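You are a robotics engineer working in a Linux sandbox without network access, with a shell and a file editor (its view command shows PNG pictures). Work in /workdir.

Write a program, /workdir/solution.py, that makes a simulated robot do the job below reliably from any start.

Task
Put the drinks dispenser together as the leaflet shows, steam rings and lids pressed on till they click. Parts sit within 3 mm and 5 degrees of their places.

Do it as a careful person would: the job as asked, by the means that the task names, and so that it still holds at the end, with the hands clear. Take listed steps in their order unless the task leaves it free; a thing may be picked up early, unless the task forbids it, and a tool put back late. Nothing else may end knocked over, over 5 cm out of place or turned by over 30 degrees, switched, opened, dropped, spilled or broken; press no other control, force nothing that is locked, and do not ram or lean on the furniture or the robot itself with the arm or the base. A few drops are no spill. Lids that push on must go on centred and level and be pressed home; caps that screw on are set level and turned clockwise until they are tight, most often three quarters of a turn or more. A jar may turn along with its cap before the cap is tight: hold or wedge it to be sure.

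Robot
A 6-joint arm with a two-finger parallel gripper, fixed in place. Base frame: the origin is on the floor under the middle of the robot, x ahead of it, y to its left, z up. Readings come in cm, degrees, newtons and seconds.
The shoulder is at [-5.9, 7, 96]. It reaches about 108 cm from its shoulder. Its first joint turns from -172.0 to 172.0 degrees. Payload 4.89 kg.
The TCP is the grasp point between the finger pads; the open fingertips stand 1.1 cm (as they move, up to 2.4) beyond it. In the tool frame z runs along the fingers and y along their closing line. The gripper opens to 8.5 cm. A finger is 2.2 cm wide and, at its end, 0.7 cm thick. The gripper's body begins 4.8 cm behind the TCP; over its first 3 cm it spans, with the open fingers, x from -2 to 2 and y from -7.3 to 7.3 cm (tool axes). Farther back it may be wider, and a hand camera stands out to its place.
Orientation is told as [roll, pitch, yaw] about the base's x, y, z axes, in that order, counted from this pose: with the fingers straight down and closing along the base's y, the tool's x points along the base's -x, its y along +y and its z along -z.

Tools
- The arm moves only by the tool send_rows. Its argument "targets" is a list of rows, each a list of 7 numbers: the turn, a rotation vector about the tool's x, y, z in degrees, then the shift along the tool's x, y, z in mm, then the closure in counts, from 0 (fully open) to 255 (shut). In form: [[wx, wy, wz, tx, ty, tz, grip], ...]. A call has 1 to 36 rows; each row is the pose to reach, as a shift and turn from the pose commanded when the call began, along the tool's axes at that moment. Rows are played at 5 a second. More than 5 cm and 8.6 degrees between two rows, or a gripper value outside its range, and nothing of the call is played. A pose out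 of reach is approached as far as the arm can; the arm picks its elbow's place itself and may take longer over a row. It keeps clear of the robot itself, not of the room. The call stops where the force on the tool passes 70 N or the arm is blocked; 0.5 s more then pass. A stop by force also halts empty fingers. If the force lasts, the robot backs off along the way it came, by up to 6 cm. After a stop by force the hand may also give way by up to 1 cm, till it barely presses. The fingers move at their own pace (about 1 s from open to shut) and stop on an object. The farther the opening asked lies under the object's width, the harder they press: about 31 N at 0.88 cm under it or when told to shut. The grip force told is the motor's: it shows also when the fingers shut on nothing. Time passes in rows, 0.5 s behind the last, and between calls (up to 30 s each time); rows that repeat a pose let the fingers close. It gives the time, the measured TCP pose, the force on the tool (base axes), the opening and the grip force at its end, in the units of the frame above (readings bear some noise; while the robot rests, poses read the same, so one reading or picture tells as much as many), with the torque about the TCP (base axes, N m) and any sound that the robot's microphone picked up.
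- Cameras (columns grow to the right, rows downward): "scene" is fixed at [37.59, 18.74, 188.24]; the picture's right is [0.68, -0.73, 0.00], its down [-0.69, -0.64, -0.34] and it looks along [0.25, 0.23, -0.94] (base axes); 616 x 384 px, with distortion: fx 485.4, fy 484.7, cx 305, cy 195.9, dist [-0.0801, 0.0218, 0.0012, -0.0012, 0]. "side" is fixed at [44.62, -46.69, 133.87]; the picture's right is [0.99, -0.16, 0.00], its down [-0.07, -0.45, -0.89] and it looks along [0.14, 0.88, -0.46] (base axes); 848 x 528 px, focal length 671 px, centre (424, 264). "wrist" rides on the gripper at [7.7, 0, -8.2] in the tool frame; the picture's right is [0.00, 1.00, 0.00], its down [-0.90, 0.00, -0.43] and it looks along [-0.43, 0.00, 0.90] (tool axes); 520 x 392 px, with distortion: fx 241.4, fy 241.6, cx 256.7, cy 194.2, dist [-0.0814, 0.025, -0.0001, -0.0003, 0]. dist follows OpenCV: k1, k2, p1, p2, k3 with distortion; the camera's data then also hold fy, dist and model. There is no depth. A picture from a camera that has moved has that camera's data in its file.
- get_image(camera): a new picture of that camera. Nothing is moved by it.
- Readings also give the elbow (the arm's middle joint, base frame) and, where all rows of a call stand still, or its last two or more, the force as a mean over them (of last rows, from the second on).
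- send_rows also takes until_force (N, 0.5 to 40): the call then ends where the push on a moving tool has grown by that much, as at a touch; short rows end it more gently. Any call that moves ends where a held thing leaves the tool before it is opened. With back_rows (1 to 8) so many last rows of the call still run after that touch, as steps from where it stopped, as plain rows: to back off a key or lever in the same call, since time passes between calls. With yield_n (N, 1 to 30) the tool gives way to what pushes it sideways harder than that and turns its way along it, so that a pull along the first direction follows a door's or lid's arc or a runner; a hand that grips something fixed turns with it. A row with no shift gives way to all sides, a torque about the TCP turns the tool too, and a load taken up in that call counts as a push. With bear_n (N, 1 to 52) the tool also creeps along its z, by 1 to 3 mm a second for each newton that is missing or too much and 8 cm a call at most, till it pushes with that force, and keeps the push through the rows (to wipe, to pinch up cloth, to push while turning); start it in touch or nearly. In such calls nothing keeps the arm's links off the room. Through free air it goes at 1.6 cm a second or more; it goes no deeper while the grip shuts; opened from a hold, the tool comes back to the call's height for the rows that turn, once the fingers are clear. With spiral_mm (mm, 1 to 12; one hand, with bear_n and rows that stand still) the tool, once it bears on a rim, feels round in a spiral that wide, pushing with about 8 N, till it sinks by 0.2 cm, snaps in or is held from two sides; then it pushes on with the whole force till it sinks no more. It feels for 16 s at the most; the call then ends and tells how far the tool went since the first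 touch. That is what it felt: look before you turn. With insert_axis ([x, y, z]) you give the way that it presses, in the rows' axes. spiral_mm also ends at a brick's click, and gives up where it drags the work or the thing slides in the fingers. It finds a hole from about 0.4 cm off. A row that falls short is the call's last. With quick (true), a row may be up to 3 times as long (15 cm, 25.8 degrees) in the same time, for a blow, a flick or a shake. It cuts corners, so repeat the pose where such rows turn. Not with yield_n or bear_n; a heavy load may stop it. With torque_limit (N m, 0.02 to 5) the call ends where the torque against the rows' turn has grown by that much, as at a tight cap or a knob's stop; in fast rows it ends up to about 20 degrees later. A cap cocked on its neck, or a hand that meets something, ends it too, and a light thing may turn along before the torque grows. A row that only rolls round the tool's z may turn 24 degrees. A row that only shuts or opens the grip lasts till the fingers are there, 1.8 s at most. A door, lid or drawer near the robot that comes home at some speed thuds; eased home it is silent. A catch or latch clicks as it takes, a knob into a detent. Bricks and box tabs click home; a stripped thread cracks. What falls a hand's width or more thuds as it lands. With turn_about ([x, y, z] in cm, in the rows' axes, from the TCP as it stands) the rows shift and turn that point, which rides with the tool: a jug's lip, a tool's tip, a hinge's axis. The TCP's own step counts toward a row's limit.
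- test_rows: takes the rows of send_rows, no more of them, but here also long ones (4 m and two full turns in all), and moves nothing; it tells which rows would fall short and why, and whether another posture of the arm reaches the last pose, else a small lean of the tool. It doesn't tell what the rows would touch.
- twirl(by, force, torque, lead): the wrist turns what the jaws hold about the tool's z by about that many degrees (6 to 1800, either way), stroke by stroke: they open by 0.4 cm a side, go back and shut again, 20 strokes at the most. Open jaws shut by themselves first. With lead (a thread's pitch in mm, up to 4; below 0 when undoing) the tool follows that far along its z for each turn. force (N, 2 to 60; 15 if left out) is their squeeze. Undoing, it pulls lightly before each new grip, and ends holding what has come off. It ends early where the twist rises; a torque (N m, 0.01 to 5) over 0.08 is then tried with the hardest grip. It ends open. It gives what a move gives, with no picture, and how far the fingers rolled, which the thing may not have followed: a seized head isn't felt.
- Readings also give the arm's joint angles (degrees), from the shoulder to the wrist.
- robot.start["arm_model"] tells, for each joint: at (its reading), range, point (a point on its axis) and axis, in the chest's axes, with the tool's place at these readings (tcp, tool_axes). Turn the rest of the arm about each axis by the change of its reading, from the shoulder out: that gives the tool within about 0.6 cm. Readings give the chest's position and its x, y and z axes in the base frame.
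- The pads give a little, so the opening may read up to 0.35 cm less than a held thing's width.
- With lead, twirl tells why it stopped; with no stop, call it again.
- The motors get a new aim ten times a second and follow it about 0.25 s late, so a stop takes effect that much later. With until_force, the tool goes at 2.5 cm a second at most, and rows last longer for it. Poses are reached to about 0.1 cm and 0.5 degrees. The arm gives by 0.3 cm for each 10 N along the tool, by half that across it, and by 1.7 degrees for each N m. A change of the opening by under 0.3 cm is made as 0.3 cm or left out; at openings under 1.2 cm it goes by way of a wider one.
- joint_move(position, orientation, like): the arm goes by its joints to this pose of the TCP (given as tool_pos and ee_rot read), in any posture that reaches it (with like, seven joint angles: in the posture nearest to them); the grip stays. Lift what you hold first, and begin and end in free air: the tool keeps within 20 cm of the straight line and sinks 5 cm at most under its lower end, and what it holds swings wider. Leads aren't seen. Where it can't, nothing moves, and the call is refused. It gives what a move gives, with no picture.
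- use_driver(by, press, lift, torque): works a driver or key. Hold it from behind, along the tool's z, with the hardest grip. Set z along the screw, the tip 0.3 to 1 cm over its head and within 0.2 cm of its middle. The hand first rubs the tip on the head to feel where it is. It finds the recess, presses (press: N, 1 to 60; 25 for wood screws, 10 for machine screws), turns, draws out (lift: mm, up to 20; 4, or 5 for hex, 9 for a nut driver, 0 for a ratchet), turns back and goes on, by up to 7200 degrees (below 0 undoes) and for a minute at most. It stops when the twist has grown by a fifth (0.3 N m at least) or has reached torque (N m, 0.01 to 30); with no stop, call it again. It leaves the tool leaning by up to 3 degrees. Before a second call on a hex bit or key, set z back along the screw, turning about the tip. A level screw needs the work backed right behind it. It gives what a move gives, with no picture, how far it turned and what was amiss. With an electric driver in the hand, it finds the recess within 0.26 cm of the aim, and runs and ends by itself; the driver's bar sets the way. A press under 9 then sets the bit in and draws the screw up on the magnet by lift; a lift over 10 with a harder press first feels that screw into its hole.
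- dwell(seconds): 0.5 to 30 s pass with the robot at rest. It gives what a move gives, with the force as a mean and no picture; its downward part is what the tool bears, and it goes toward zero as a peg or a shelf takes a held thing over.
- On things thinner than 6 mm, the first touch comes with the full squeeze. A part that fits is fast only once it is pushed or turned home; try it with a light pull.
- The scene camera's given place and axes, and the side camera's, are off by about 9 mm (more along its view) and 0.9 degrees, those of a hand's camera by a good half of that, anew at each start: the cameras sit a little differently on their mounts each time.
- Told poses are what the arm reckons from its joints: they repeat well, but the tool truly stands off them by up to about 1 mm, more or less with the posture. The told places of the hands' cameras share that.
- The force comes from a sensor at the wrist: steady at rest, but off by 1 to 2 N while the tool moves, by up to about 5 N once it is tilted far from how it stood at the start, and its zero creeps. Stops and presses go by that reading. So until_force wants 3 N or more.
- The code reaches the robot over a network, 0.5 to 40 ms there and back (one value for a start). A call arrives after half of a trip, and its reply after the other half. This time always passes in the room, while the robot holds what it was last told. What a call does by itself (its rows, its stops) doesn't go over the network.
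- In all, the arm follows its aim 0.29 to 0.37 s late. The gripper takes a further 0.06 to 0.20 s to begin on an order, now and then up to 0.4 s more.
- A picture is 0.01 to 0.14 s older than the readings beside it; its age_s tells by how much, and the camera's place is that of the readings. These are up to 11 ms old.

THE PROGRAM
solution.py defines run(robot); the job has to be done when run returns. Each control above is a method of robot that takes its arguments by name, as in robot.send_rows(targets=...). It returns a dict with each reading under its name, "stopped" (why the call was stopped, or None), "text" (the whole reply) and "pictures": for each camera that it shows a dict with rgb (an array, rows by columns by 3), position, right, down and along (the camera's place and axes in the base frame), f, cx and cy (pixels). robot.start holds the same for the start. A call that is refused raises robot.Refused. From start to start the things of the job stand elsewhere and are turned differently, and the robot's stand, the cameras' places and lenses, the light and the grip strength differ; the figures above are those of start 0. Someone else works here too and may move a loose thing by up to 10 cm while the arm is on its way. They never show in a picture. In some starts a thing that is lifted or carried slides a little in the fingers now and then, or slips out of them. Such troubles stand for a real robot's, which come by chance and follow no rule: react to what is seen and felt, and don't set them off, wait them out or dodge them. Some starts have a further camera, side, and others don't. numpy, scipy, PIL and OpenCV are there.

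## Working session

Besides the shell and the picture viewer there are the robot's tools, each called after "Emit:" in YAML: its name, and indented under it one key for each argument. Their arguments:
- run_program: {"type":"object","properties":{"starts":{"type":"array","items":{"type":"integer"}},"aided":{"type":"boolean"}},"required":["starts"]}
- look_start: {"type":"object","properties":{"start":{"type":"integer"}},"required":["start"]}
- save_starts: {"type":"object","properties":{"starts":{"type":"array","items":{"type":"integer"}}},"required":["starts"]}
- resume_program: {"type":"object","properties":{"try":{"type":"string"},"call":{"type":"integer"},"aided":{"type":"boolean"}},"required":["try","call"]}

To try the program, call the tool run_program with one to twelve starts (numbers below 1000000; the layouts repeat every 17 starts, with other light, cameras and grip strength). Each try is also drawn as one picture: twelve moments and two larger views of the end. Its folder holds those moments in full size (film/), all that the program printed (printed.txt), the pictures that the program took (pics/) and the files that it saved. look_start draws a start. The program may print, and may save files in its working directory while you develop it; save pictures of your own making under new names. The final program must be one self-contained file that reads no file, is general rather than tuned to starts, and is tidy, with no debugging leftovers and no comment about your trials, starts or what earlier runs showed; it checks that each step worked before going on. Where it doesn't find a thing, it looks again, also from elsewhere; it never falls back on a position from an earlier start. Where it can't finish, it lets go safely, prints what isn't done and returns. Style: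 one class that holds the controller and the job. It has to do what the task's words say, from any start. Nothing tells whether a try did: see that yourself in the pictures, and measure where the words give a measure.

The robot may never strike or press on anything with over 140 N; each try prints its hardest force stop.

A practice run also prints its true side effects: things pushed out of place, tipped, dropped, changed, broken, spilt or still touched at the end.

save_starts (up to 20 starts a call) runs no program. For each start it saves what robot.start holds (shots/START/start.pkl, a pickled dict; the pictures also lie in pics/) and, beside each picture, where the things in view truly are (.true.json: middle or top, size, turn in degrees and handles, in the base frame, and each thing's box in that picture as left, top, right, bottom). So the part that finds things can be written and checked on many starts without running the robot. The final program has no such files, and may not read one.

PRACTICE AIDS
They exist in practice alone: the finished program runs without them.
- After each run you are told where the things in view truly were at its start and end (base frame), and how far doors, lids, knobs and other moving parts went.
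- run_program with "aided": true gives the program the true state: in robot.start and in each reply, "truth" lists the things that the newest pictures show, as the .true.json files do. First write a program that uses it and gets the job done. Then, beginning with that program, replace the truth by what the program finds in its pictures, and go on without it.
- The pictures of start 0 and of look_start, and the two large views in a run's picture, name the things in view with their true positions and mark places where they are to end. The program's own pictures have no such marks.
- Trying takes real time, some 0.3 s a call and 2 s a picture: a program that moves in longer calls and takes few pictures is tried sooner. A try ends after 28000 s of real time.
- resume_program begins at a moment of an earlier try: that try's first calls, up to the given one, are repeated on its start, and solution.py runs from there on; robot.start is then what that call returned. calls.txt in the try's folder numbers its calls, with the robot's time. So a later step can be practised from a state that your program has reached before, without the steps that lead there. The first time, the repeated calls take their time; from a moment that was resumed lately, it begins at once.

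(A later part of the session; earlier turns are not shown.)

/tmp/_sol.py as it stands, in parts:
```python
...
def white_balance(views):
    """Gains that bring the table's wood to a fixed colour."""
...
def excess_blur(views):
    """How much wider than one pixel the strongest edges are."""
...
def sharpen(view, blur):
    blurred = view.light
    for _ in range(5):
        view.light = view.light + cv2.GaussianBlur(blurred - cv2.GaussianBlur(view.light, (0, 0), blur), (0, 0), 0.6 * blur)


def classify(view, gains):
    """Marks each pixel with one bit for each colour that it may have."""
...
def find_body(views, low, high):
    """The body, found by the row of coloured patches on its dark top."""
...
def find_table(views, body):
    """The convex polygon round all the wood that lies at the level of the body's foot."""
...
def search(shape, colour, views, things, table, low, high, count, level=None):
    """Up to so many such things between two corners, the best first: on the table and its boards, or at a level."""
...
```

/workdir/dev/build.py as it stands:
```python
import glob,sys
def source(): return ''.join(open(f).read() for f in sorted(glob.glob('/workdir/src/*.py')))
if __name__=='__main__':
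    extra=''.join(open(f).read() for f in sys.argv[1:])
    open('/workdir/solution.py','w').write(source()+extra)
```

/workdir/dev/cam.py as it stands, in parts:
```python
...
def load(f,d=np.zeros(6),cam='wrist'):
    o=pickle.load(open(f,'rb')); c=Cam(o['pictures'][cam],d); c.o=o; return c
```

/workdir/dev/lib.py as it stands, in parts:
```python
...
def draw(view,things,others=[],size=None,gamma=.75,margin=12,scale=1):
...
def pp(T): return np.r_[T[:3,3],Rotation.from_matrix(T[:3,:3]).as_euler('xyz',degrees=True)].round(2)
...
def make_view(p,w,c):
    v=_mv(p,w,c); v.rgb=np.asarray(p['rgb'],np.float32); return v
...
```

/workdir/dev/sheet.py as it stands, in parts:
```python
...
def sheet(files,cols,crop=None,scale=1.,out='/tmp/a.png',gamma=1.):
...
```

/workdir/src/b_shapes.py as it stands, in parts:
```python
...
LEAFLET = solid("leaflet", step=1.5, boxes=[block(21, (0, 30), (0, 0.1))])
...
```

Emit:
run_program:
  starts: [51,54,61,65,66,67,68,70,72,73]
  aided: true

```text
start 51: the program ran to its end; ended at 1523 s after 788 calls; force stops 0; side effects: none; picture: runs/029_start51/film.png
truly, at the start (base frame, cm): drinks dispenser body middle [66.8, 50.3, 81.9], turned -38.0 degrees; drip pan middle [92.5, 33.8, 75.7], turned -45.0 degrees; drip grid middle [84.3, 27.0, 75.5], turned -45.0 degrees; red nozzle middle [81.2, 39.5, 76.6], turned -45.0 degrees; mixing funnel middle [73.1, 28.6, 76.7], turned -45.0 degrees; orange canister middle [55.2, 68.6, 78.3], turned -45.0 degrees; powder stirrer middle [31.9, 80.8, 76.8], turned -39.0 degrees; red nozzle middle [84.9, 35.8, 76.6], turned -45.0 degrees; mixing funnel middle [79.5, 22.2, 76.7], turned -45.0 degrees; cocoa canister middle [48.8, 75.0, 78.3], turned -45.0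 degrees; powder stirrer middle [40.9, 67.0, 77.8], turned -45.0 degrees; red nozzle middle [86.9, 7.4, 75.6], turned 99.0 degrees; mixing funnel middle [90.6, 11.6, 76.3], turned -129.0 degrees; tea canister middle [42.4, 81.3, 78.3], turned -45.0 degrees; powder stirrer middle [48.9, 48.3, 76.0], turned -132.0 degrees; steam ring middle [68.3, 23.8, 75.7], turned -45.0 degrees
truly, at the end (base frame, cm): drinks dispenser body middle [66.8, 50.3, 81.9], turned -38.0 degrees; drip pan middle [62.4, 44.7, 75.9], turned -38.0 degrees; drip grid middle [63.7, 46.5, 76.5], turned -38.0 degrees; red nozzle middle [57.7, 51.6, 85.1], turned -20.0 degrees; mixing funnel middle [57.7, 51.5, 87.4], turned -46.0 degrees; orange canister middle [61.4, 56.0, 92.3], turned -38.0 degrees; powder stirrer middle [75.4, 48.6, 92.2], turned -35.0 degrees; red nozzle middle [64.1, 46.7, 85.1], turned -24.0 degrees; mixing funnel middle [64.1, 46.7, 87.4], turned 48.0 degrees; cocoa canister middle [70.9, 55.6, 92.3], turned 142.0 degrees; powder stirrer middle [69.2, 53.4, 92.2], turned -39.0 degrees; red nozzle middle [70.1, 42.0, 85.1], turned 122.0 degrees; mixing funnel middle [70.1, 42.0, 87.4], turned -140.0 degrees; tea canister middle [73.6, 46.4, 92.3], turned -38.0 degrees; powder stirrer middle [63.1, 58.2, 92.2], turned -38.0 degrees; steam ring middle [57.7, 51.5, 89.2], turned -17.0 degrees
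The dispenser is assembled.
t1523 real1674 cpu119 rss244 6:slipped out; 6:slipped out; 6:slipped out; 6:slipped out; 6:slipped out; 7:slipped out; 12:slipped out; 12:part not found; 13:slipped out; 16:slipped out

start 54: the program ran to its end; ended at 2904 s after 1703 calls; force stops 0; side effects: machine can2 on the floor; picture: runs/029_start54/film.png
truly, at the start (base frame, cm): drinks dispenser body middle [56.3, 42.5, 81.9], turned -131.0 degrees; drip pan middle [81.9, 30.3, 75.7], turned -45.0 degrees; drip grid middle [73.7, 23.5, 75.5], turned -45.0 degrees; red nozzle middle [70.7, 38.6, 76.6], turned -36.0 degrees; mixing funnel middle [62.5, 25.0, 76.7], turned -45.0 degrees; orange canister middle [50.4, 65.5, 78.3], turned 80.0 degrees; powder stirrer middle [27.1, 78.1, 77.8], turned -141.0 degrees; red nozzle middle [74.2, 32.2, 76.6], turned -45.0 degrees; mixing funnel middle [89.4, 16.6, 76.2], turned 121.0 degrees; cocoa canister middle [37.9, 70.2, 78.3], turned -48.0 degrees; powder stirrer middle [29.5, 62.7, 77.8], turned -48.0 degrees; red nozzle middle [84.0, 22.5, 76.6], turned -45.0 degrees; mixing funnel middle [80.9, 6.8, 75.7], turned -83.0 degrees; tea canister middle [38.6, 85.4, 77.3], turned -135.0 degrees; powder stirrer middle [41.0, 56.2, 77.8], turned 121.0 degrees; steam ring middle [57.7, 20.2, 75.7], turned -45.0 degrees
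truly, at the end (base frame, cm): drinks dispenser body middle [56.5, 45.6, 81.9], turned -115.0 degrees; drip pan middle [50.0, 48.5, 75.9], turned -115.0 degrees; drip grid middle [52.0, 47.6, 76.5], turned 65.0 degrees; red nozzle middle [55.8, 54.6, 85.1], turned -40.0 degrees; mixing funnel middle [55.9, 54.7, 87.4], turned 34.0 degrees; orange canister middle [60.7, 52.2, 92.3], turned -115.0 degrees; powder stirrer middle [27.1, 78.1, 77.8], turned -141.0 degrees; red nozzle middle [52.4, 47.6, 85.1], turned -22.0 degrees; mixing funnel middle [52.3, 47.6, 87.4], turned 138.0 degrees; cocoa canister middle [57.5, 45.1, 92.3], turned -115.0 degrees; powder stirrer middle [29.5, 62.7, 77.8], turned -48.0 degrees; red nozzle middle [49.2, 40.4, 85.1], turned -23.0 degrees; mixing funnel middle [49.3, 40.4, 87.4], turned -48.0 degrees; tea canister middle [20.5, -24.6, 2.7], turned -48.0 degrees; powder stirrer middle [6.7, 76.4, 76.8], turned 150.0 degrees; steam ring middle [55.9, 54.7, 89.2], turned -9.0 degrees
Not done: green canister, white stirrer, white stirrer, white stirrer, orange lid, brown lid, green lid
t2904 real3036 cpu279 rss243 0:slipped out; 5:slipped out; 5:no hold on the part; 13:slipped out; 13:slipped out; 13:slipped out; 13:part not found; 13:part not found; 13:part not found; 13:part not found; 13:part not found; 13:part not found; 13:part not found; 13:part not found; 13:part not found; 13:part not found; 13:part not found; 13:part not found

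start 61: the program ran to its end; ended at 1647 s after 806 calls; force stops 0; side effects: none; picture: runs/029_start61/film.png
truly, at the start (base frame, cm): drinks dispenser body middle [67.0, 49.7, 81.9], turned -47.0 degrees; drip pan middle [92.5, 33.8, 75.7], turned -45.0 degrees; drip grid middle [84.3, 27.0, 75.5], turned -45.0 degrees; red nozzle middle [81.2, 39.5, 76.6], turned -45.0 degrees; mixing funnel middle [73.1, 28.6, 76.7], turned -45.0 degrees; orange canister middle [55.2, 68.6, 78.3], turned -45.0 degrees; powder stirrer middle [34.5, 73.4, 77.8], turned -45.0 degrees; red nozzle middle [96.0, 15.4, 75.6], turned -56.0 degrees; mixing funnel middle [79.5, 22.2, 76.7], turned -45.0 degrees; cocoa canister middle [48.8, 75.0, 78.3], turned -45.0 degrees; powder stirrer middle [40.9, 67.0, 77.8], turned -45.0 degrees; red nozzle middle [72.2, 19.4, 76.6], turned 120.0 degrees; mixing funnel middle [85.8, 15.8, 76.7], turned -45.0 degrees; tea canister middle [45.8, 85.5, 78.3], turned -35.0 degrees; powder stirrer middle [42.9, 55.8, 77.8], turned 121.0 degrees; steam ring middle [82.8, 6.4, 75.4], turned 147.0 degrees
truly, at the end (base frame, cm): drinks dispenser body middle [67.0, 49.7, 81.9], turned -47.0 degrees; drip pan middle [61.8, 44.8, 75.9], turned -48.0 degrees; drip grid middle [63.5, 46.3, 76.5], turned 132.0 degrees; red nozzle middle [58.4, 52.2, 85.1], turned 177.0 degrees; mixing funnel middle [58.4, 52.2, 87.4], turned -9.0 degrees; orange canister middle [62.4, 56.2, 92.3], turned -47.0 degrees; powder stirrer middle [75.2, 46.7, 92.2], turned -35.0 degrees; red nozzle middle [69.2, 40.9, 85.1], turned -27.0 degrees; mixing funnel middle [63.6, 46.6, 87.4], turned -25.0 degrees; cocoa canister middle [67.8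, 50.4, 92.3], turned -47.0 degrees; powder stirrer middle [69.8, 52.3, 92.2], turned -57.0 degrees; red nozzle middle [63.7, 46.6, 85.1], turned 57.0 degrees; mixing funnel middle [69.1, 40.9, 87.4], turned -30.0 degrees; tea canister middle [73.1, 44.7, 92.3], turned -47.0 degrees; powder stirrer middle [64.5, 58.1, 92.2], turned 132.0 degrees; steam ring middle [63.6, 46.6, 89.2], turned -178.0 degrees
The dispenser is assembled.
t1647 real1959 cpu182 rss246 0:slipped out; 1:slipped out; 1:slipped out; 1:slipped out; 2:slipped out; 3:slipped out; 3:slipped out; 6:slipped out; 6:isn't where it was; 11:slipped out; 11:slipped out

start 65: the program ran to its end; ended at 962 s after 529 calls; force stops 0; side effects: machine ring2 on the floor; picture: runs/029_start65/film.png
truly, at the start (base frame, cm): drinks dispenser body middle [57.6, 50.3, 81.9], turned -51.0 degrees; drip pan middle [81.9, 30.3, 75.7], turned -45.0 degrees; drip grid middle [73.7, 23.5, 75.5], turned -45.0 degrees; red nozzle middle [69.4, 38.7, 76.6], turned -120.0 degrees; mixing funnel middle [62.5, 25.0, 76.7], turned -45.0 degrees; orange canister middle [44.5, 65.1, 78.3], turned -45.0 degrees; powder stirrer middle [24.0, 80.0, 76.8], turned 141.0 degrees; red nozzle middle [89.8, 16.8, 75.6], turned -122.0 degrees; mixing funnel middle [68.9, 18.7, 76.7], turned -45.0 degrees; cocoa canister middle [38.2, 71.4, 78.3], turned -45.0 degrees; powder stirrer middle [28.2, 62.4, 77.8], turned -137.0 degrees; red nozzle middle [74.9, 11.1, 76.6], turned 48.0 degrees; mixing funnel middle [81.6, 8.6, 75.7], turned -107.0 degrees; tea canister middle [31.8, 77.8, 78.3], turned -45.0 degrees; powder stirrer middle [40.8, 36.8, 76.8], turned 64.0 degrees; steam ring middle [57.7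, 20.2, 75.7], turned -45.0 degrees
truly, at the end (base frame, cm): drinks dispenser body middle [57.6, 50.3, 81.9], turned -51.0 degrees; drip pan middle [52.1, 45.8, 75.9], turned -51.0 degrees; drip grid middle [53.8, 47.3, 76.5], turned -51.0 degrees; red nozzle middle [49.3, 53.5, 85.1], turned -100.0 degrees; mixing funnel middle [49.3, 53.5, 87.4], turned -15.0 degrees; orange canister middle [44.5, 65.1, 78.3], turned -45.0 degrees; powder stirrer middle [24.0, 80.0, 76.8], turned 141.0 degrees; red nozzle middle [59.1, 41.4, 85.1], turned -96.0 degrees; mixing funnel middle [54.1, 47.4, 87.4], turned -23.0 degrees; cocoa canister middle [38.2, 71.4, 78.3], turned -45.0 degrees; powder stirrer middle [28.2, 62.4, 77.8], turned -137.0 degrees; red nozzle middle [54.2, 47.4, 85.1], turned 71.0 degrees; mixing funnel middle [59.1, 41.4, 87.4], turned -58.0 degrees; tea canister middle [31.8, 77.8, 78.3], turned -45.0 degrees; powder stirrer middle [40.8, 36.8, 76.8], turned 64.0 degrees; steam ring middle [49.3, 53.5, 89.2], turned -20.0 degrees
Not done: blue steam ring, orange canister, brown canister, green canister, white stirrer, white stirrer, white stirrer, orange lid, brown lid, green lid
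t962 real1197 cpu78 rss249 5:slipped out; 10:slipped out; 10:no grip on the part; 10:no grip on the part; 10:no grip on the part; 10:no grip on the part; 10:no grip on the part; 10:no grip on the part; 10:no grip on the part; 10:no grip on the part; 10:no grip on the part; 10:no grip on the part; 10:no grip on the part; 10:no grip on the part; 10:no grip on the part; 10:no grip on the part; 10:no grip on the part

start 66: the program ran to its end; ended at 29 s after 24 calls; force stops 0; side effects: none; picture: runs/029_start66/film.png
truly, at the start (base frame, cm): drinks dispenser body middle [69.6, 61.1, 81.9], turned 153.0 degrees; drip pan middle [92.5, 40.9, 75.7], turned -45.0 degrees; drip grid middle [84.3, 34.1, 75.5], turned -45.0 degrees; red nozzle middle [81.2, 46.5, 76.6], turned -45.0 degrees; mixing funnel middle [73.1, 35.6, 76.7], turned -45.0 degrees; orange canister middle [55.2, 75.7, 78.3], turned -45.0 degrees; powder stirrer middle [30.5, 87.3, 76.8], turned -12.0 degrees; red nozzle middle [84.9, 42.8, 76.6], turned -45.0 degrees; mixing funnel middle [79.5, 29.3, 76.7], turned -45.0 degrees; cocoa canister middle [48.8, 82.0, 78.3], turned -45.0 degrees; powder stirrer middle [40.9, 74.1, 77.8], turned -45.0 degrees; red nozzle middle [100.5, 28.1, 75.6], turned 141.0 degrees; mixing funnel middle [94.7, 21.8, 75.7], turned 87.0 degrees; tea canister middle [42.4, 88.4, 78.3], turned -45.0 degrees; powder stirrer middle [36.8, 59.3, 77.8], turned -121.0 degrees; steam ring middle [68.3, 30.8, 75.7], turned -45.0 degrees
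truly, at the end (base frame, cm): drinks dispenser body middle [69.6, 61.1, 81.9], turned 153.0 degrees; drip pan middle [92.5, 40.9, 75.7], turned -45.0 degrees; drip grid middle [84.3, 34.1, 75.5], turned -45.0 degrees; red nozzle middle [81.2, 46.5, 76.6], turned -45.0 degrees; mixing funnel middle [73.1, 35.6, 76.7], turned -45.0 degrees; orange canister middle [55.2, 75.7, 78.3], turned -45.0 degrees; powder stirrer middle [30.5, 87.3, 76.8], turned -12.0 degrees; red nozzle middle [84.9, 42.8, 76.6], turned -45.0 degrees; mixing funnel middle [79.5, 29.3, 76.7], turned -45.0 degrees; cocoa canister middle [48.8, 82.0, 78.3], turned -45.0 degrees; powder stirrer middle [40.9, 74.1, 77.8], turned -45.0 degrees; red nozzle middle [100.5, 28.1, 75.6], turned 141.0 degrees; mixing funnel middle [94.7, 21.8, 75.7], turned 87.0 degrees; tea canister middle [42.4, 88.4, 78.3], turned -45.0 degrees; powder stirrer middle [36.8, 59.3, 77.8], turned -121.0 degrees; steam ring middle [68.3, 30.8, 75.7], turned -45.0 degrees
          ~~~~~~~~~~~~~~~^^
  File "solution.py", line 2006, in <lambda>
    old = getattr(Assembler, name); setattr(Assembler, name, lambda self, *a, **k: f(self, partial(old, self), *a, **k))
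                                                                                   ~^^^^^^^^^^^^^^^^^^^^^^^^^^^^^^^^^^^
  File "solution.py", line 2071, in _
    r = old(); log('stock', r, pp(j.correction), *[f'{nm(t)}:{getattr(t, "match", 0):.2f}' + (f't{tilt(t):.0f}' if tilt(t) > 3 else '') for t in j.things]); return r
  File "solution.py", line 1410, in take_stock
    fitted, self.correction = calibrate(body, views, self.correction)
                              ~~~~~~~~~^^^^^^^^^^^^^^^^^^^^^^^^^^^^^^
  File "solution.py", line 570, in calibrate
    rows = np.concatenate([edge_equations(view, body, [], reach, middle(body)) for view in views])
ValueError: need at least one array to concatenate

t29 real49 cpu4 rss205

start 67: the program ran to its end; ended at 1477 s after 754 calls; force stops 0; side effects: none; picture: runs/029_start67/film.png
truly, at the start (base frame, cm): drinks dispenser body middle [65.6, 43.0, 81.9], turned -45.0 degrees; drip pan middle [92.5, 26.7, 75.7], turned -45.0 degrees; drip grid middle [84.3, 19.9, 75.5], turned -45.0 degrees; red nozzle middle [81.3, 39.1, 75.2], turned -140.0 degrees; mixing funnel middle [73.1, 21.5, 76.7], turned -45.0 degrees; orange canister middle [55.2, 61.5, 78.3], turned -45.0 degrees; powder stirrer middle [32.7, 67.0, 77.8], turned -148.0 degrees; red nozzle middle [96.0, 8.6, 75.6], turned 66.0 degrees; mixing funnel middle [79.5, 15.1, 76.7], turned -45.0 degrees; cocoa canister middle [48.8, 67.9, 78.3], turned -45.0 degrees; powder stirrer middle [40.9, 60.0, 77.8], turned -45.0 degrees; red nozzle middle [103.4, 16.8, 75.6], turned 46.0 degrees; mixing funnel middle [85.8, 8.8, 76.7], turned -45.0 degrees; tea canister middle [42.4, 74.2, 78.3], turned -45.0 degrees; powder stirrer middle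 [44.6, 47.0, 77.8], turned -111.0 degrees; steam ring middle [68.3, 16.7, 75.7], turned -45.0 degrees
truly, at the end (base frame, cm): drinks dispenser body middle [65.6, 43.0, 81.9], turned -45.0 degrees; drip pan middle [60.6, 38.0, 75.9], turned -45.0 degrees; drip grid middle [62.2, 39.6, 76.5], turned 135.0 degrees; red nozzle middle [56.8, 45.4, 85.1], turned 60.0 degrees; mixing funnel middle [56.8, 45.4, 87.4], turned -35.0 degrees; orange canister middle [60.9, 49.3, 92.3], turned -45.0 degrees; powder stirrer middle [73.9, 40.2, 92.2], turned 136.0 degrees; red nozzle middle [62.4, 39.9, 85.1], turned 93.0 degrees; mixing funnel middle [62.5, 40.0, 87.4], turned -27.0 degrees; cocoa canister middle [66.4, 43.8, 92.3], turned -45.0 degrees; powder stirrer middle [62.9, 51.3, 92.2], turned -44.0 degrees; red nozzle middle [68.0, 34.2, 85.1], turned 80.0 degrees; mixing funnel middle [67.9, 34.2, 87.4], turned -29.0 degrees; tea canister middle [72.0, 38.2, 92.3], turned -45.0 degrees; powder stirrer middle [68.4, 45.8, 92.2], turned -144.0 degrees; steam ring middle [56.8, 45.4, 89.2], turned -20.0 degrees
The dispenser is assembled.
t1478 real1700 cpu113 rss341 1:slipped out; 1:no hold on the part; 1:didn't go in; 5:isn't where it was; 9:slipped out; 10:slipped out

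start 68: the program ran to its end; ended at 570 s after 271 calls; force stops 0; side effects: machine grid on the floor; picture: runs/029_start68/film.png
truly, at the start (base frame, cm): drinks dispenser body middle [66.8, 50.3, 81.9], turned -38.0 degrees; drip pan middle [92.5, 33.8, 75.7], turned -45.0 degrees; drip grid middle [84.3, 27.0, 75.5], turned -45.0 degrees; red nozzle middle [81.2, 39.5, 76.6], turned -45.0 degrees; mixing funnel middle [73.1, 28.6, 76.7], turned -45.0 degrees; orange canister middle [55.2, 68.6, 78.3], turned -45.0 degrees; powder stirrer middle [31.9, 80.8, 76.8], turned -39.0 degrees; red nozzle middle [84.9, 35.8, 76.6], turned -45.0 degrees; mixing funnel middle [79.5, 22.2, 76.7], turned -45.0 degrees; cocoa canister middle [48.8, 75.0, 78.3], turned -45.0 degrees; powder stirrer middle [40.9, 67.0, 77.8], turned -45.0 degrees; red nozzle middle [86.9, 7.4, 75.6], turned 99.0 degrees; mixing funnel middle [90.6, 11.6, 76.3], turned -129.0 degrees; tea canister middle [42.4, 81.3, 78.3], turned -45.0 degrees; powder stirrer middle [48.9, 48.3, 76.0], turned -132.0 degrees; steam ring middle [68.3, 23.8, 75.7], turned -45.0 degrees
truly, at the end (base frame, cm): drinks dispenser body middle [66.8, 50.3, 81.9], turned -38.0 degrees; drip pan middle [62.4, 44.6, 75.9], turned -38.0 degrees; drip grid middle [15.9, 37.4, 0.5], turned -32.0 degrees; red nozzle middle [81.2, 39.5, 76.6], turned -45.0 degrees; mixing funnel middle [73.1, 28.6, 76.7], turned -45.0 degrees; orange canister middle [55.2, 68.6, 78.3], turned -45.0 degrees; powder stirrer middle [31.9, 80.8, 76.8], turned -39.0 degrees; red nozzle middle [84.9, 35.8, 76.6], turned -45.0 degrees; mixing funnel middle [79.5, 22.2, 76.7], turned -45.0 degrees; cocoa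 canister middle [48.8, 75.0, 78.3], turned -45.0 degrees; powder stirrer middle [40.9, 67.0, 77.8], turned -45.0 degrees; red nozzle middle [86.9, 7.4, 75.6], turned 99.0 degrees; mixing funnel middle [90.6, 11.6, 76.3], turned -129.0 degrees; tea canister middle [42.4, 81.3, 78.3], turned -45.0 degrees; powder stirrer middle [48.8, 48.4, 76.0], turned -136.0 degrees; steam ring middle [68.3, 23.8, 75.7], turned -45.0 degrees
^^^^^^^^
  File "solution.py", line 2019, in _
    _S.part = t; r = old(t, *a); log(' located', nm(t), f'm{t.match:.2f}', middle(t), f'tilt{tilt(t):.0f}', err(t)); return r
                     ~~~^^^^^^^
  File "solution.py", line 1538, in locate
    seen = shake(seen, views, others, room.table)
  File "solution.py", line 817, in shake
    seen = fit(start, views, others, springs((1, 1, 1, 10, 10, 10)), (9, 6, 4, 3, 2, 1.5, 1.5))
  File "solution.py", line 563, in fit
    return fit_together([thing], views, others, stiffness, reaches)[0]
           ~~~~~~~~~~~~^^^^^^^^^^^^^^^^^^^^^^^^^^^^^^^^^^^^^^^^^^^^
  File "solution.py", line 555, in fit_together
    rows = np.concatenate([edge_equations(view, thing, cover + without(things, thing), reach, pivot)
                           for view, cover in zip(views, covers) for thing in things])
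ValueError: need at least one array to concatenate

t570 real857 cpu215 rss245 0:no hold on the part; 1:slipped out; 1:slipped out; 1:no grip on the part; 1:no grip on the part; 1:no grip on the part; 1:no grip on the part

start 70: the program ran to its end; ended at 601 s after 322 calls; force stops 0; side effects: none; picture: runs/029_start70/film.png
truly, at the start (base frame, cm): drinks dispenser body middle [67.4, 56.0, 81.9], turned 54.0 degrees; drip pan middle [89.0, 37.3, 75.7], turned -45.0 degrees; drip grid middle [80.8, 30.5, 75.5], turned -45.0 degrees; red nozzle middle [76.5, 45.5, 76.6], turned -62.0 degrees; mixing funnel middle [69.6, 32.1, 76.7], turned -45.0 degrees; orange canister middle [51.2, 72.7, 78.3], turned -46.0 degrees; powder stirrer middle [28.5, 79.7, 77.8], turned 109.0 degrees; red nozzle middle [68.2, 22.6, 76.6], turned 141.0 degrees; mixing funnel middle [75.9, 25.7, 76.7], turned -45.0 degrees; cocoa canister middle [45.0, 79.1, 78.3], turned -46.0 degrees; powder stirrer middle [36.9, 71.4, 77.8], turned -46.0 degrees; red nozzle middle [90.9, 19.4, 75.6], turned -22.0 degrees; mixing funnel middle [96.7, 22.8, 75.7], turned -28.0 degrees; tea canister middle [38.7, 85.6, 78.3], turned -46.0 degrees; powder stirrer middle [40.0, 61.8, 77.8], turned 155.0 degrees; steam ring middle [64.8, 27.3, 75.7], turned -45.0 degrees
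truly, at the end (base frame, cm): drinks dispenser body middle [67.1, 56.0, 81.9], turned 53.0 degrees; drip pan middle [72.9, 51.5, 76.1], turned 52.0 degrees; drip grid middle [77.1, 48.5, 76.0], turned 40.0 degrees; red nozzle middle [71.9, 44.2, 75.2], turned -51.0 degrees; mixing funnel middle [69.6, 32.1, 76.7], turned -45.0 degrees; orange canister middle [51.2, 72.7, 78.3], turned -46.0 degrees; powder stirrer middle [28.5, 79.7, 77.8], turned 109.0 degrees; red nozzle middle [68.2, 22.6, 76.6], turned 141.0 degrees; mixing funnel middle [75.9, 25.7, 76.7], turned -45.0 degrees; cocoa canister middle [45.0, 79.1, 78.3], turned -46.0 degrees; powder stirrer middle [36.9, 71.4, 77.8], turned -46.0 degrees; red nozzle middle [90.9, 19.4, 75.6], turned -22.0 degrees; mixing funnel middle [96.7, 22.8, 75.7], turned -28.0 degrees; tea canister middle [38.7, 85.6, 78.3], turned -46.0 degrees; powder stirrer middle [40.0, 61.8, 77.8], turned 155.0 degrees; steam ring middle [64.8, 27.3, 75.7], turned -45.0 degrees
Not done: grey drip grid, red nozzle, red nozzle, red nozzle, white funnel, white funnel, white funnel, blue steam ring, blue steam ring, blue steam ring, orange canister, brown canister, green canister, white stirrer, white stirrer, white stirrer, orange lid, brown lid, green lid
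t601 real740 cpu76 rss255 0:slipped out; 1:slipped out; 1:slipped out; 1:no grip on the part; 1:no grip on the part; 1:no grip on the part; 1:no grip on the part; 1:no grip on the part; 1:no grip on the part; 1:no grip on the part; 1:no grip on the part; 1:no grip on the part; 1:no grip on the part; 1:no grip on the part; 1:no grip on the part; 1:no grip on the part

start 72: the program ran to its end; ended at 409 s after 218 calls; force stops 0; side effects: none; picture: runs/029_start72/film.png
truly, at the start (base frame, cm): drinks dispenser body middle [61.7, 53.6, 81.9], turned -133.0 degrees; drip pan middle [92.5, 40.9, 75.7], turned -45.0 degrees; drip grid middle [84.3, 34.1, 75.5], turned -45.0 degrees; red nozzle middle [72.2, 47.3, 75.2], turned -133.0 degrees; mixing funnel middle [73.1, 35.6, 76.7], turned -45.0 degrees; orange canister middle [55.2, 75.0, 78.3], turned -45.0 degrees; powder stirrer middle [24.8, 85.6, 75.3], turned -119.0 degrees; red nozzle middle [104.8, 30.2, 75.2], turned -99.0 degrees; mixing funnel middle [79.5, 29.3, 76.7], turned -45.0 degrees; cocoa canister middle [48.8, 81.3, 78.3], turned -45.0 degrees; powder stirrer middle [38.5, 72.1, 77.8], turned -139.0 degrees; red nozzle middle [97.6, 24.2, 75.6], turned 90.0 degrees; mixing funnel middle [85.8, 22.9, 76.7], turned -45.0 degrees; tea canister middle [45.2, 93.7, 78.3], turned -150.0 degrees; powder stirrer middle [47.3, 67.1, 77.8], turned -45.0 degrees; steam ring middle [68.3, 30.8, 75.7], turned -45.0 degrees
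truly, at the end (base frame, cm): drinks dispenser body middle [64.3, 53.9, 81.9], turned -117.0 degrees; drip pan middle [93.6, 38.1, 75.7], turned -45.0 degrees; drip grid middle [84.3, 34.1, 75.5], turned -45.0 degrees; red nozzle middle [74.5, 46.5, 75.2], turned -144.0 degrees; mixing funnel middle [73.1, 35.6, 76.7], turned -45.0 degrees; orange canister middle [55.2, 75.0, 78.3], turned -45.0 degrees; powder stirrer middle [24.8, 85.6, 75.3], turned -119.0 degrees; red nozzle middle [104.8, 30.2, 75.2], turned -99.0 degrees; mixing funnel middle [79.5, 29.3, 76.7], turned -45.0 degrees; cocoa canister middle [48.8, 81.3, 78.3], turned -45.0 degrees; powder stirrer middle [38.5, 72.1, 77.8], turned -139.0 degrees; red nozzle middle [97.6, 24.2, 75.6], turned 90.0 degrees; mixing funnel middle [85.8, 22.9, 76.7], turned -45.0 degrees; tea canister middle [45.2, 93.7, 78.3], turned -150.0 degrees; powder stirrer middle [47.3, 67.1, 77.8], turned -45.0 degrees; steam ring middle [68.3, 30.8, 75.7], turned -45.0 degrees
Not done: grey drip pan, grey drip grid, red nozzle, red nozzle, red nozzle, white funnel, white funnel, white funnel, blue steam ring, blue steam ring, blue steam ring, orange canister, brown canister, green canister, white stirrer, white stirrer, white stirrer, orange lid, brown lid, green lid
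t409 real526 cpu48 rss245 body:slipped out; 0:no hold on the part; 0:no grip on the part; 0:no grip on the part; 0:no grip on the part; 0:no grip on the part; 0:no grip on the part; 0:no grip on the part; 0:no grip on the part; 0:no grip on the part; 0:no grip on the part; 0:no grip on the part; 0:no grip on the part; 0:no grip on the part; 0:no grip on the part; 0:no grip on the part; 0:no grip on the part

start 73: the program ran to its end; ended at 1638 s after 817 calls; force stops 0; side effects: none; picture: runs/029_start73/film.png
truly, at the start (base frame, cm): drinks dispenser body middle [57.2, 41.6, 81.9], turned 139.0 degrees; drip pan middle [81.9, 23.2, 75.7], turned -45.0 degrees; drip grid middle [73.7, 16.4, 75.5], turned -45.0 degrees; red nozzle middle [70.6, 28.8, 76.6], turned -45.0 degrees; mixing funnel middle [62.5, 18.0, 76.7], turned -45.0 degrees; orange canister middle [45.0, 58.1, 78.3], turned -45.0 degrees; powder stirrer middle [24.8, 74.6, 76.8], turned -149.0 degrees; red nozzle middle [83.4, 3.9, 75.6], turned -60.0 degrees; mixing funnel middle [68.9, 11.6, 76.7], turned -45.0 degrees; cocoa canister middle [38.7, 64.5, 78.3], turned -45.0 degrees; powder stirrer middle [30.7, 56.6, 77.8], turned -45.0 degrees; red nozzle middle [89.9, 6.5, 75.2], turned 23.0 degrees; mixing funnel middle [75.2, 5.2, 76.7], turned -45.0 degrees; tea canister middle [32.3, 70.9, 78.3], turned -45.0 degrees; powder stirrer middle [37.1, 50.2, 77.8], turned -45.0 degrees; steam ring middle [75.0, -6.1, 74.7], turned 70.0 degrees
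truly, at the end (base frame, cm): drinks dispenser body middle [54.1, 38.5, 81.9], turned 138.0 degrees; drip pan middle [59.0, 43.8, 75.9], turned 138.0 degrees; drip grid middle [57.5, 42.1, 76.5], turned 138.0 degrees; mixing funnel middle [62.9, 36.6, 87.4], turned -17.0 degrees; orange canister middle [59.3, 32.5, 92.3], turned 138.0 degrees; powder stirrer middle [45.8, 40.8, 92.2], turned 138.0 degrees; red nozzle middle [57.1, 41.8, 85.1], turned -131.0 degrees; mixing funnel middle [57.1, 41.8, 87.4], turned -15.0 degrees; cocoa canister middle [53.5, 37.7, 92.3], turned 138.0 degrees; powder stirrer middle [51.6, 35.6, 92.2], turned -40.0 degrees; red nozzle middle [51.3, 47.2, 85.1], turned -149.0 degrees; mixing funnel middle [51.2, 47.2, 87.4], turned -4.0 degrees; tea canister middle [47.6, 42.8, 92.3], turned 138.0 degrees; powder stirrer middle [57.5, 30.4, 92.2], turned -42.0 degrees; steam ring middle [51.2, 47.2, 89.2], turned 124.0 degrees; orange canister lid middle [57.5, 30.4, 96.3], turned 138.0 degrees
The dispenser is assembled.
t1638 real1798 cpu105 rss248 0:slipped out; 1:something has come in the way; 1:didn't go in; 1:didn't go in; 3:slipped out; 3:slipped out; 10:slipped out; 17:slipped out; 19:slipped out
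```

```bash
cd /workdir && for s in 66 72; do echo "--- $s"; head -60 runs/029_start$s/log.txt | cut -c1-220; done; cat runs/029_start66/calls.txt | tail -8
```

```text
--- 66
--- 72
  52.8 c38 stock True [ 0.35 -0.06  0.76 -0.51 -0.15 -0.25] body:0.68 leaflet:0.88t60 board:0.00 board:0.00 holder:0.77 holder:0.83 holder:0.82 canister:0.71 canister:0.69 canister:0.67 lid:0.71t13 lid:0.79 lid:0.70 ring
  84.3 c43  refit nozzle v2 m0.53 e4.5 g0.62 flat [-0.01 -0.01  0.  ] true[-0.01 -0.05  0.02] 
  84.3 c43  located nozzle m0.53 [72.21 47.35 75.17] tilt76 true[-0.01 -0.05  0.03]
  84.3 c43 grasp nozzle red final=False cost4.6 w2.8 lean29 phi105 st76
  94.7 c47  refit nozzle v1 m0.49 e2.9 g0.51 flat [-0.01  0.02 -0.  ] true[ 0.   -0.07  0.03] #1
 101.5 c50  width 2.72
 103.3 c52 DROP nozzle 0 [73.63, 46.45, 85.88] False
 105.2 c52 !! the part slipped out
 115.2 c57  body 2 [ 0.01  0.05  0.   -0.02] m0.74 e20.8
 115.2 c57 look_over 0 0
 122.8 c61  refit nozzle v2 m0.35 e1.9 g0.39 flat [ 0.19  0.41 -0.9 ] true[0.06 0.02 0.03] #3
 122.8 c61  located nozzle m0.49 [74.53 46.54 75.17] tilt76 true[-0.03 -0.04  0.03]
 122.8 c61 grasp body grey final=0 cost0.0 w6.36 lean0 phi0 st69
 133.8 c65  body 1 [-0.01  0.03 -0.    0.06] m0.71 e13.7
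 139.9 c68  width 6.32
 158.3 c78  body 2 [ 0.03 -0.58 -0.01 -0.06] m0.74 e22.9
 158.3 c78 body in reach False
 158.3 c78 body in reach True
 158.3 c78 body in reach True
 158.3 c78 == step 0 drip pan real256
 165.2 c82  refit pan v2 m0.73 e13.0 g0.73 flat [-0.03  0.01 -0.  ] true[ 0.06 -0.06  0.02] 
 165.2 c82  located pan m0.73 [92.44 40.96 75.68] tilt0 true[ 0.06 -0.06  0.02]
 165.2 c82 grasp pan grey final=True cost3.0 w3.5 lean10 phi10 st77
 171.1 c86  refit pan v1 m0.61 e6.1 g0.61 flat [ 0.02  0.03 -0.  ] true[ 0.04 -0.09  0.02] #4
 171.1 c87    > {'until_force': 5} stopped in row 15: touch [ 0.7 -0.2 -0.2]
 174.8 c87  feel short 0.78 [ 0.08  0.07 -0.77]
 176.8 c88 !! no hold on the part
 185.5 c93  body 2 [-0.01  0.02 -0.03 -0.05] m0.78 e24.3
 185.5 c93 look_over 0 0
 185.5 c93 == step 0 drip pan real288
 192.5 c97  refit pan v2 m0.23 e-0.5 g0.23 tilt10 [-0.24  0.06  0.01]  #6
 192.5 c97  located pan m0.67 [93.57 38.18 75.69] tilt0 true[ 0.03 -0.08  0.01]
 198.6 c101  refit pan v2 m0.67 e11.3 g0.67 flat [-0.01  0.02 -0.  ] true[ 0.04 -0.09  0.01] 
 198.6 c101  located pan m0.67 [93.56 38.19 75.69] tilt0 true[ 0.04 -0.09  0.01]
 198.6 c101 !! no grip on the part
 206.3 c105  body 2 [ 0.01  0.03 -0.   -0.01] m0.77 e23.6
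 206.3 c105 look_over 0 0
 206.3 c105 == step 0 drip pan real312
 213.1 c109  refit pan v2 m0.66 e11.2 g0.66 flat [-0.    0.02  0.  ] true[ 0.04 -0.11  0.01] 
 213.1 c109  located pan m0.66 [93.56 38.21 75.69] tilt0 true[ 0.04 -0.11  0.01]
 213.1 c109 !! no grip on the part
 220.7 c113  body 2 [-0.02 -0.03 -0.01  0.02] m0.78 e24.0
 220.7 c113 look_over 0 0
 220.7 c113 == step 0 drip pan real326
 227.4 c117  refit pan v2 m0.66 e11.1 g0.66 flat [ 0.02 -0.01 -0.  ] true[ 0.02 -0.1   0.01] 
 227.4 c117  located pan m0.66 [93.58 38.2  75.69] tilt0 true[ 0.02 -0.1   0.01]
 227.4 c117 !! no grip on the part
 235.1 c121  body 2 [ 0.02  0.02 -0.02 -0.02] m0.77 e23.6
 235.1 c121 look_over 0 0
 235.1 c121 == step 0 drip pan real341
 241.8 c125  refit pan v2 m0.68 e11.6 g0.68 flat [-0.03  0.   -0.  ] true[ 0.05 -0.1   0.01] 
 241.8 c125  located pan m0.68 [93.55 38.2  75.69] tilt0 true[ 0.05 -0.1   0.01]
 241.8 c125 !! no grip on the part
 249.4 c129  body 2 [-0.01 -0.01 -0.02 -0.  ] m0.76 e23.0
 249.4 c129 look_over 0 0
 249.4 c129 == step 0 drip pan real356
 256.1 c133  refit pan v2 m0.68 e11.5 g0.68 flat [ 0.03 -0.01 -0.  ] true[ 0.02 -0.1   0.02] 
 256.1 c133  located pan m0.68 [93.58 38.2  75.68] tilt0 true[ 0.02 -0.1   0.02]
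 256.1 c133 !! no grip on the part
 263.8 c137  body 2 [-0.    0.01 -0.01 -0.  ] m0.77 e23.4
17 21.9 s send_rows
18 22.0 s get_image
19 24.4 s send_rows
20 24.4 s get_image
21 26.9 s send_rows
22 26.9 s get_image
23 29.4 s send_rows
24 29.4 s get_imagehead: cannot open 'runs/029_start66/log.txt' for reading: No such file or directory
```

```bash
cd /workdir && for s in 51 54 61 65 67 68 70 73; do echo "--- $s"; grep -B2 -A1 -E "slipped" runs/029_start$s/log.txt | grep -E "DROP|   >|slipped" | cut -c1-200; done
```

```text
--- 51
 363.6 c187 DROP funnel 3 [77.34, 27.22, 93.94] True
 365.5 c187 !! the part slipped out
 416.0 c217 DROP funnel 5 [74.33, 33.26, 93.98] True
 419.3 c217 !! the part slipped out
 479.2 c247 DROP funnel 2 [77.72, 26.77, 93.98] False
 480.9 c247 !! the part slipped out
 517.9 c267 DROP funnel 4 [73.92, 33.48, 93.99] True
 520.0 c267 !! the part slipped out
 576.7 c295 DROP funnel 5 [71.72, 36.9, 94.04] True
 579.0 c295 !! the part slipped out
 678.7 c350    > {} heard: thud | stopped in row 12: the held thing left the tool [ 1.  -0.4  0.4]
 681.8 c350 !! the part slipped out
 931.7 c483 DROP canister 6 [46.69, 69.23, 109.98] True
 934.3 c483 !! the part slipped out
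1120.5 c579 DROP canister 1 [43.05, 81.08, 100.19] False
1122.1 c579 !! the part slipped out
1314.3 c677    > {} heard: thud | stopped in row 7: the held thing left the tool [-0.7 -1.2  1. ]
1316.5 c677 !! the part slipped out
--- 54
 170.2 c84 DROP pan 4 [65.27, 25.56, 98.9] False
 172.6 c84 !! the part slipped out
 576.3 c279 DROP funnel 2 [62.21, 25.21, 97.52] False
 578.1 c279 !! the part slipped out
 990.4 c497    > {} stopped in row 7: the held thing left the tool [-0.3  0.4  0. ]
 992.5 c497 !! the part slipped out
1095.4 c550 DROP canister 3 [72.64, 10.59, 102.35] True
1097.3 c550 !! the part slipped out
1149.8 c577 DROP canister 6 [71.3, 7.89, 102.61] True
1152.4 c577 !! the part slipped out
1152.4 c578    > {} mean force: [0.23, -0.8, -0.14] | heard: thud [ 0.3 -1.1 -0.1]
--- 61
 101.2 c50    > {} stopped in row 5: the held thing left the tool [ 0.1 -0.5  0.4]
 103.0 c50 !! the part slipped out
 298.5 c128 DROP grid 5 [83.28, 29.15, 98.98] True
 300.9 c128 !! the part slipped out
 351.4 c154 DROP grid 3 [87.01, 24.9, 98.98] False
 354.1 c154 !! the part slipped out
 404.2 c180 DROP grid 2 [87.04, 25.12, 97.33] False
 406.0 c180 !! the part slipped out
 567.1 c254 DROP nozzle 7 [66.77, 48.71, 98.89] False
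 569.9 c254 !! the part slipped out
 711.3 c326    > {} stopped in row 5: the held thing left the tool [ 0.1 -0.1  0.3]
 712.8 c326 !! the part slipped out
 749.9 c346 DROP nozzle 1 [71.95, 19.62, 93.98] False
 751.5 c346 !! the part slipped out
 908.3 c429 DROP funnel 2 [79.41, 22.26, 97.53] True
 910.1 c429 !! the part slipped out
1206.9 c587 DROP canister 2 [55.49, 69.26, 98.94] True
1208.6 c587 !! the part slipped out
1248.8 c609    > {} heard: thud | stopped in row 7: the held thing left the tool [-0.1  0.5  0.7]
1250.6 c609 !! the part slipped out
--- 65
 371.1 c183 DROP funnel 1 [62.54, 25.02, 94.03] False
 372.6 c183 !! the part slipped out
 593.9 c303 DROP ring 3 [75.16, 4.3, 94.02] True
 595.9 c303 !! the part slipped out
 595.9 c304    > {} heard: thud [2.1 1.3 0.4]
--- 67
 259.4 c143 DROP grid 3 [51.05, 48.1, 97.58] False
 262.3 c143 !! the part slipped out
 888.6 c449 DROP ring 0 [74.53, 10.46, 89.62] False
 890.0 c449 !! the part slipped out
 985.0 c500 DROP ring 7 [81.5, 17.13, 94.11] True
 987.8 c500 !! the part slipped out
--- 68
 241.2 c132 DROP grid 3 [42.47, 42.59, 90.66] False
 243.2 c132 !! the part slipped out
 290.0 c158 DROP grid 6 [41.9, 33.47, 85.97] True
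 292.5 c158 !! the part slipped out
--- 70
  99.5 c51 DROP nozzle 6 [64.06, 44.19, 98.98] True
 102.0 c51 !! the part slipped out
 248.5 c130 DROP grid 5 [71.85, 37.27, 82.43] False
 251.3 c130 !! the part slipped out
 301.9 c159 DROP grid 7 [71.49, 43.45, 79.13] False
 304.7 c159 !! the part slipped out
--- 73
 133.7 c67 DROP pan 3 [79.06, 20.45, 99.06] True
 136.6 c67 !! the part slipped out
 611.4 c305 DROP nozzle 2 [83.28, 3.92, 94.0] False
 613.0 c305 !! the part slipped out
 654.7 c327 DROP nozzle 5 [81.1, 11.01, 94.03] True
 657.0 c327 !! the part slipped out
1005.0 c508 DROP ring 5 [74.93, -0.98, 99.07] True
1007.4 c508 !! the part slipped out
1375.1 c687 DROP lid 5 [24.17, 49.25, 104.03] True
1377.4 c687 !! the part slipped out
1502.8 c754 DROP lid 2 [18.01, 56.61, 99.35] False
1504.5 c754 !! the part slipped out
```

```bash
cd /workdir/dev && cat > w5.py <<'EOF'
from lib import *
d='/workdir/runs/029_start66'
fs=sorted(glob.glob(d+'/pics/*wrist.png'),key=lambda p:int(p.split('/')[-1].split('_')[0]))[1:]
V=[]
for f in fs:
    p=json.load(open(f[:-3]+'json')); p['rgb']=cv2.imread(f)[:,:,::-1]; V.append(make_view(p,8.5,np.eye(4)))
gains,blur=white_balance(V),excess_blur(V); print(len(V),gains,blur)
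for v in V: classify(v,gains); sharpen(v,blur)
sc=json.load(open(d+'/pics/000_scene.json')); print(sc)
eye,along=np.array(sc['position']),np.array(sc['along']); c=eye+along*(76-eye[2])/along[2]
b=find_body(V,c-(65,65,0),c+(65,65,25)); print(b.match,pp(b.pose))
T=find_table(V,b); print(T.level,T.low,T.high)
L=search(LEAFLET,'paper',V,[b],T,T.low,T.high,1,T.level+.5); print([(l.match,pp(l.pose)) for l in L])
sheet([draw(v,[b]+L) for v in V],4)
pickle.dump((b.pose,[l.pose for l in L],T,V[-1].told),open('/tmp/w5.pkl','wb'))
EOF
python w5.py
```

```text
12 [3.24 3.13 3.34] 0.5866322
{'position': [25.35, 41.52, 191.68], 'right': [0.3144, -0.9493, 0.0], 'down': [-0.913, -0.3024, -0.2738], 'along': [0.2599, 0.0861, -0.9618], 'f': 412.3, 'cx': 305.0, 'cy': 195.9, 'fy': 411.8, 'dist': [-0.0801, 0.0218, 0.0012, -0.0012, 0], 'model': 'radial', 'age_s': 0.051}
0.4525780062014585 [ 70.36  92.7   64.21  -0.     0.   125.7 ]
64.21124411640999 [-19.64   5.1 ] [154.76 167.5 ]
[]
```

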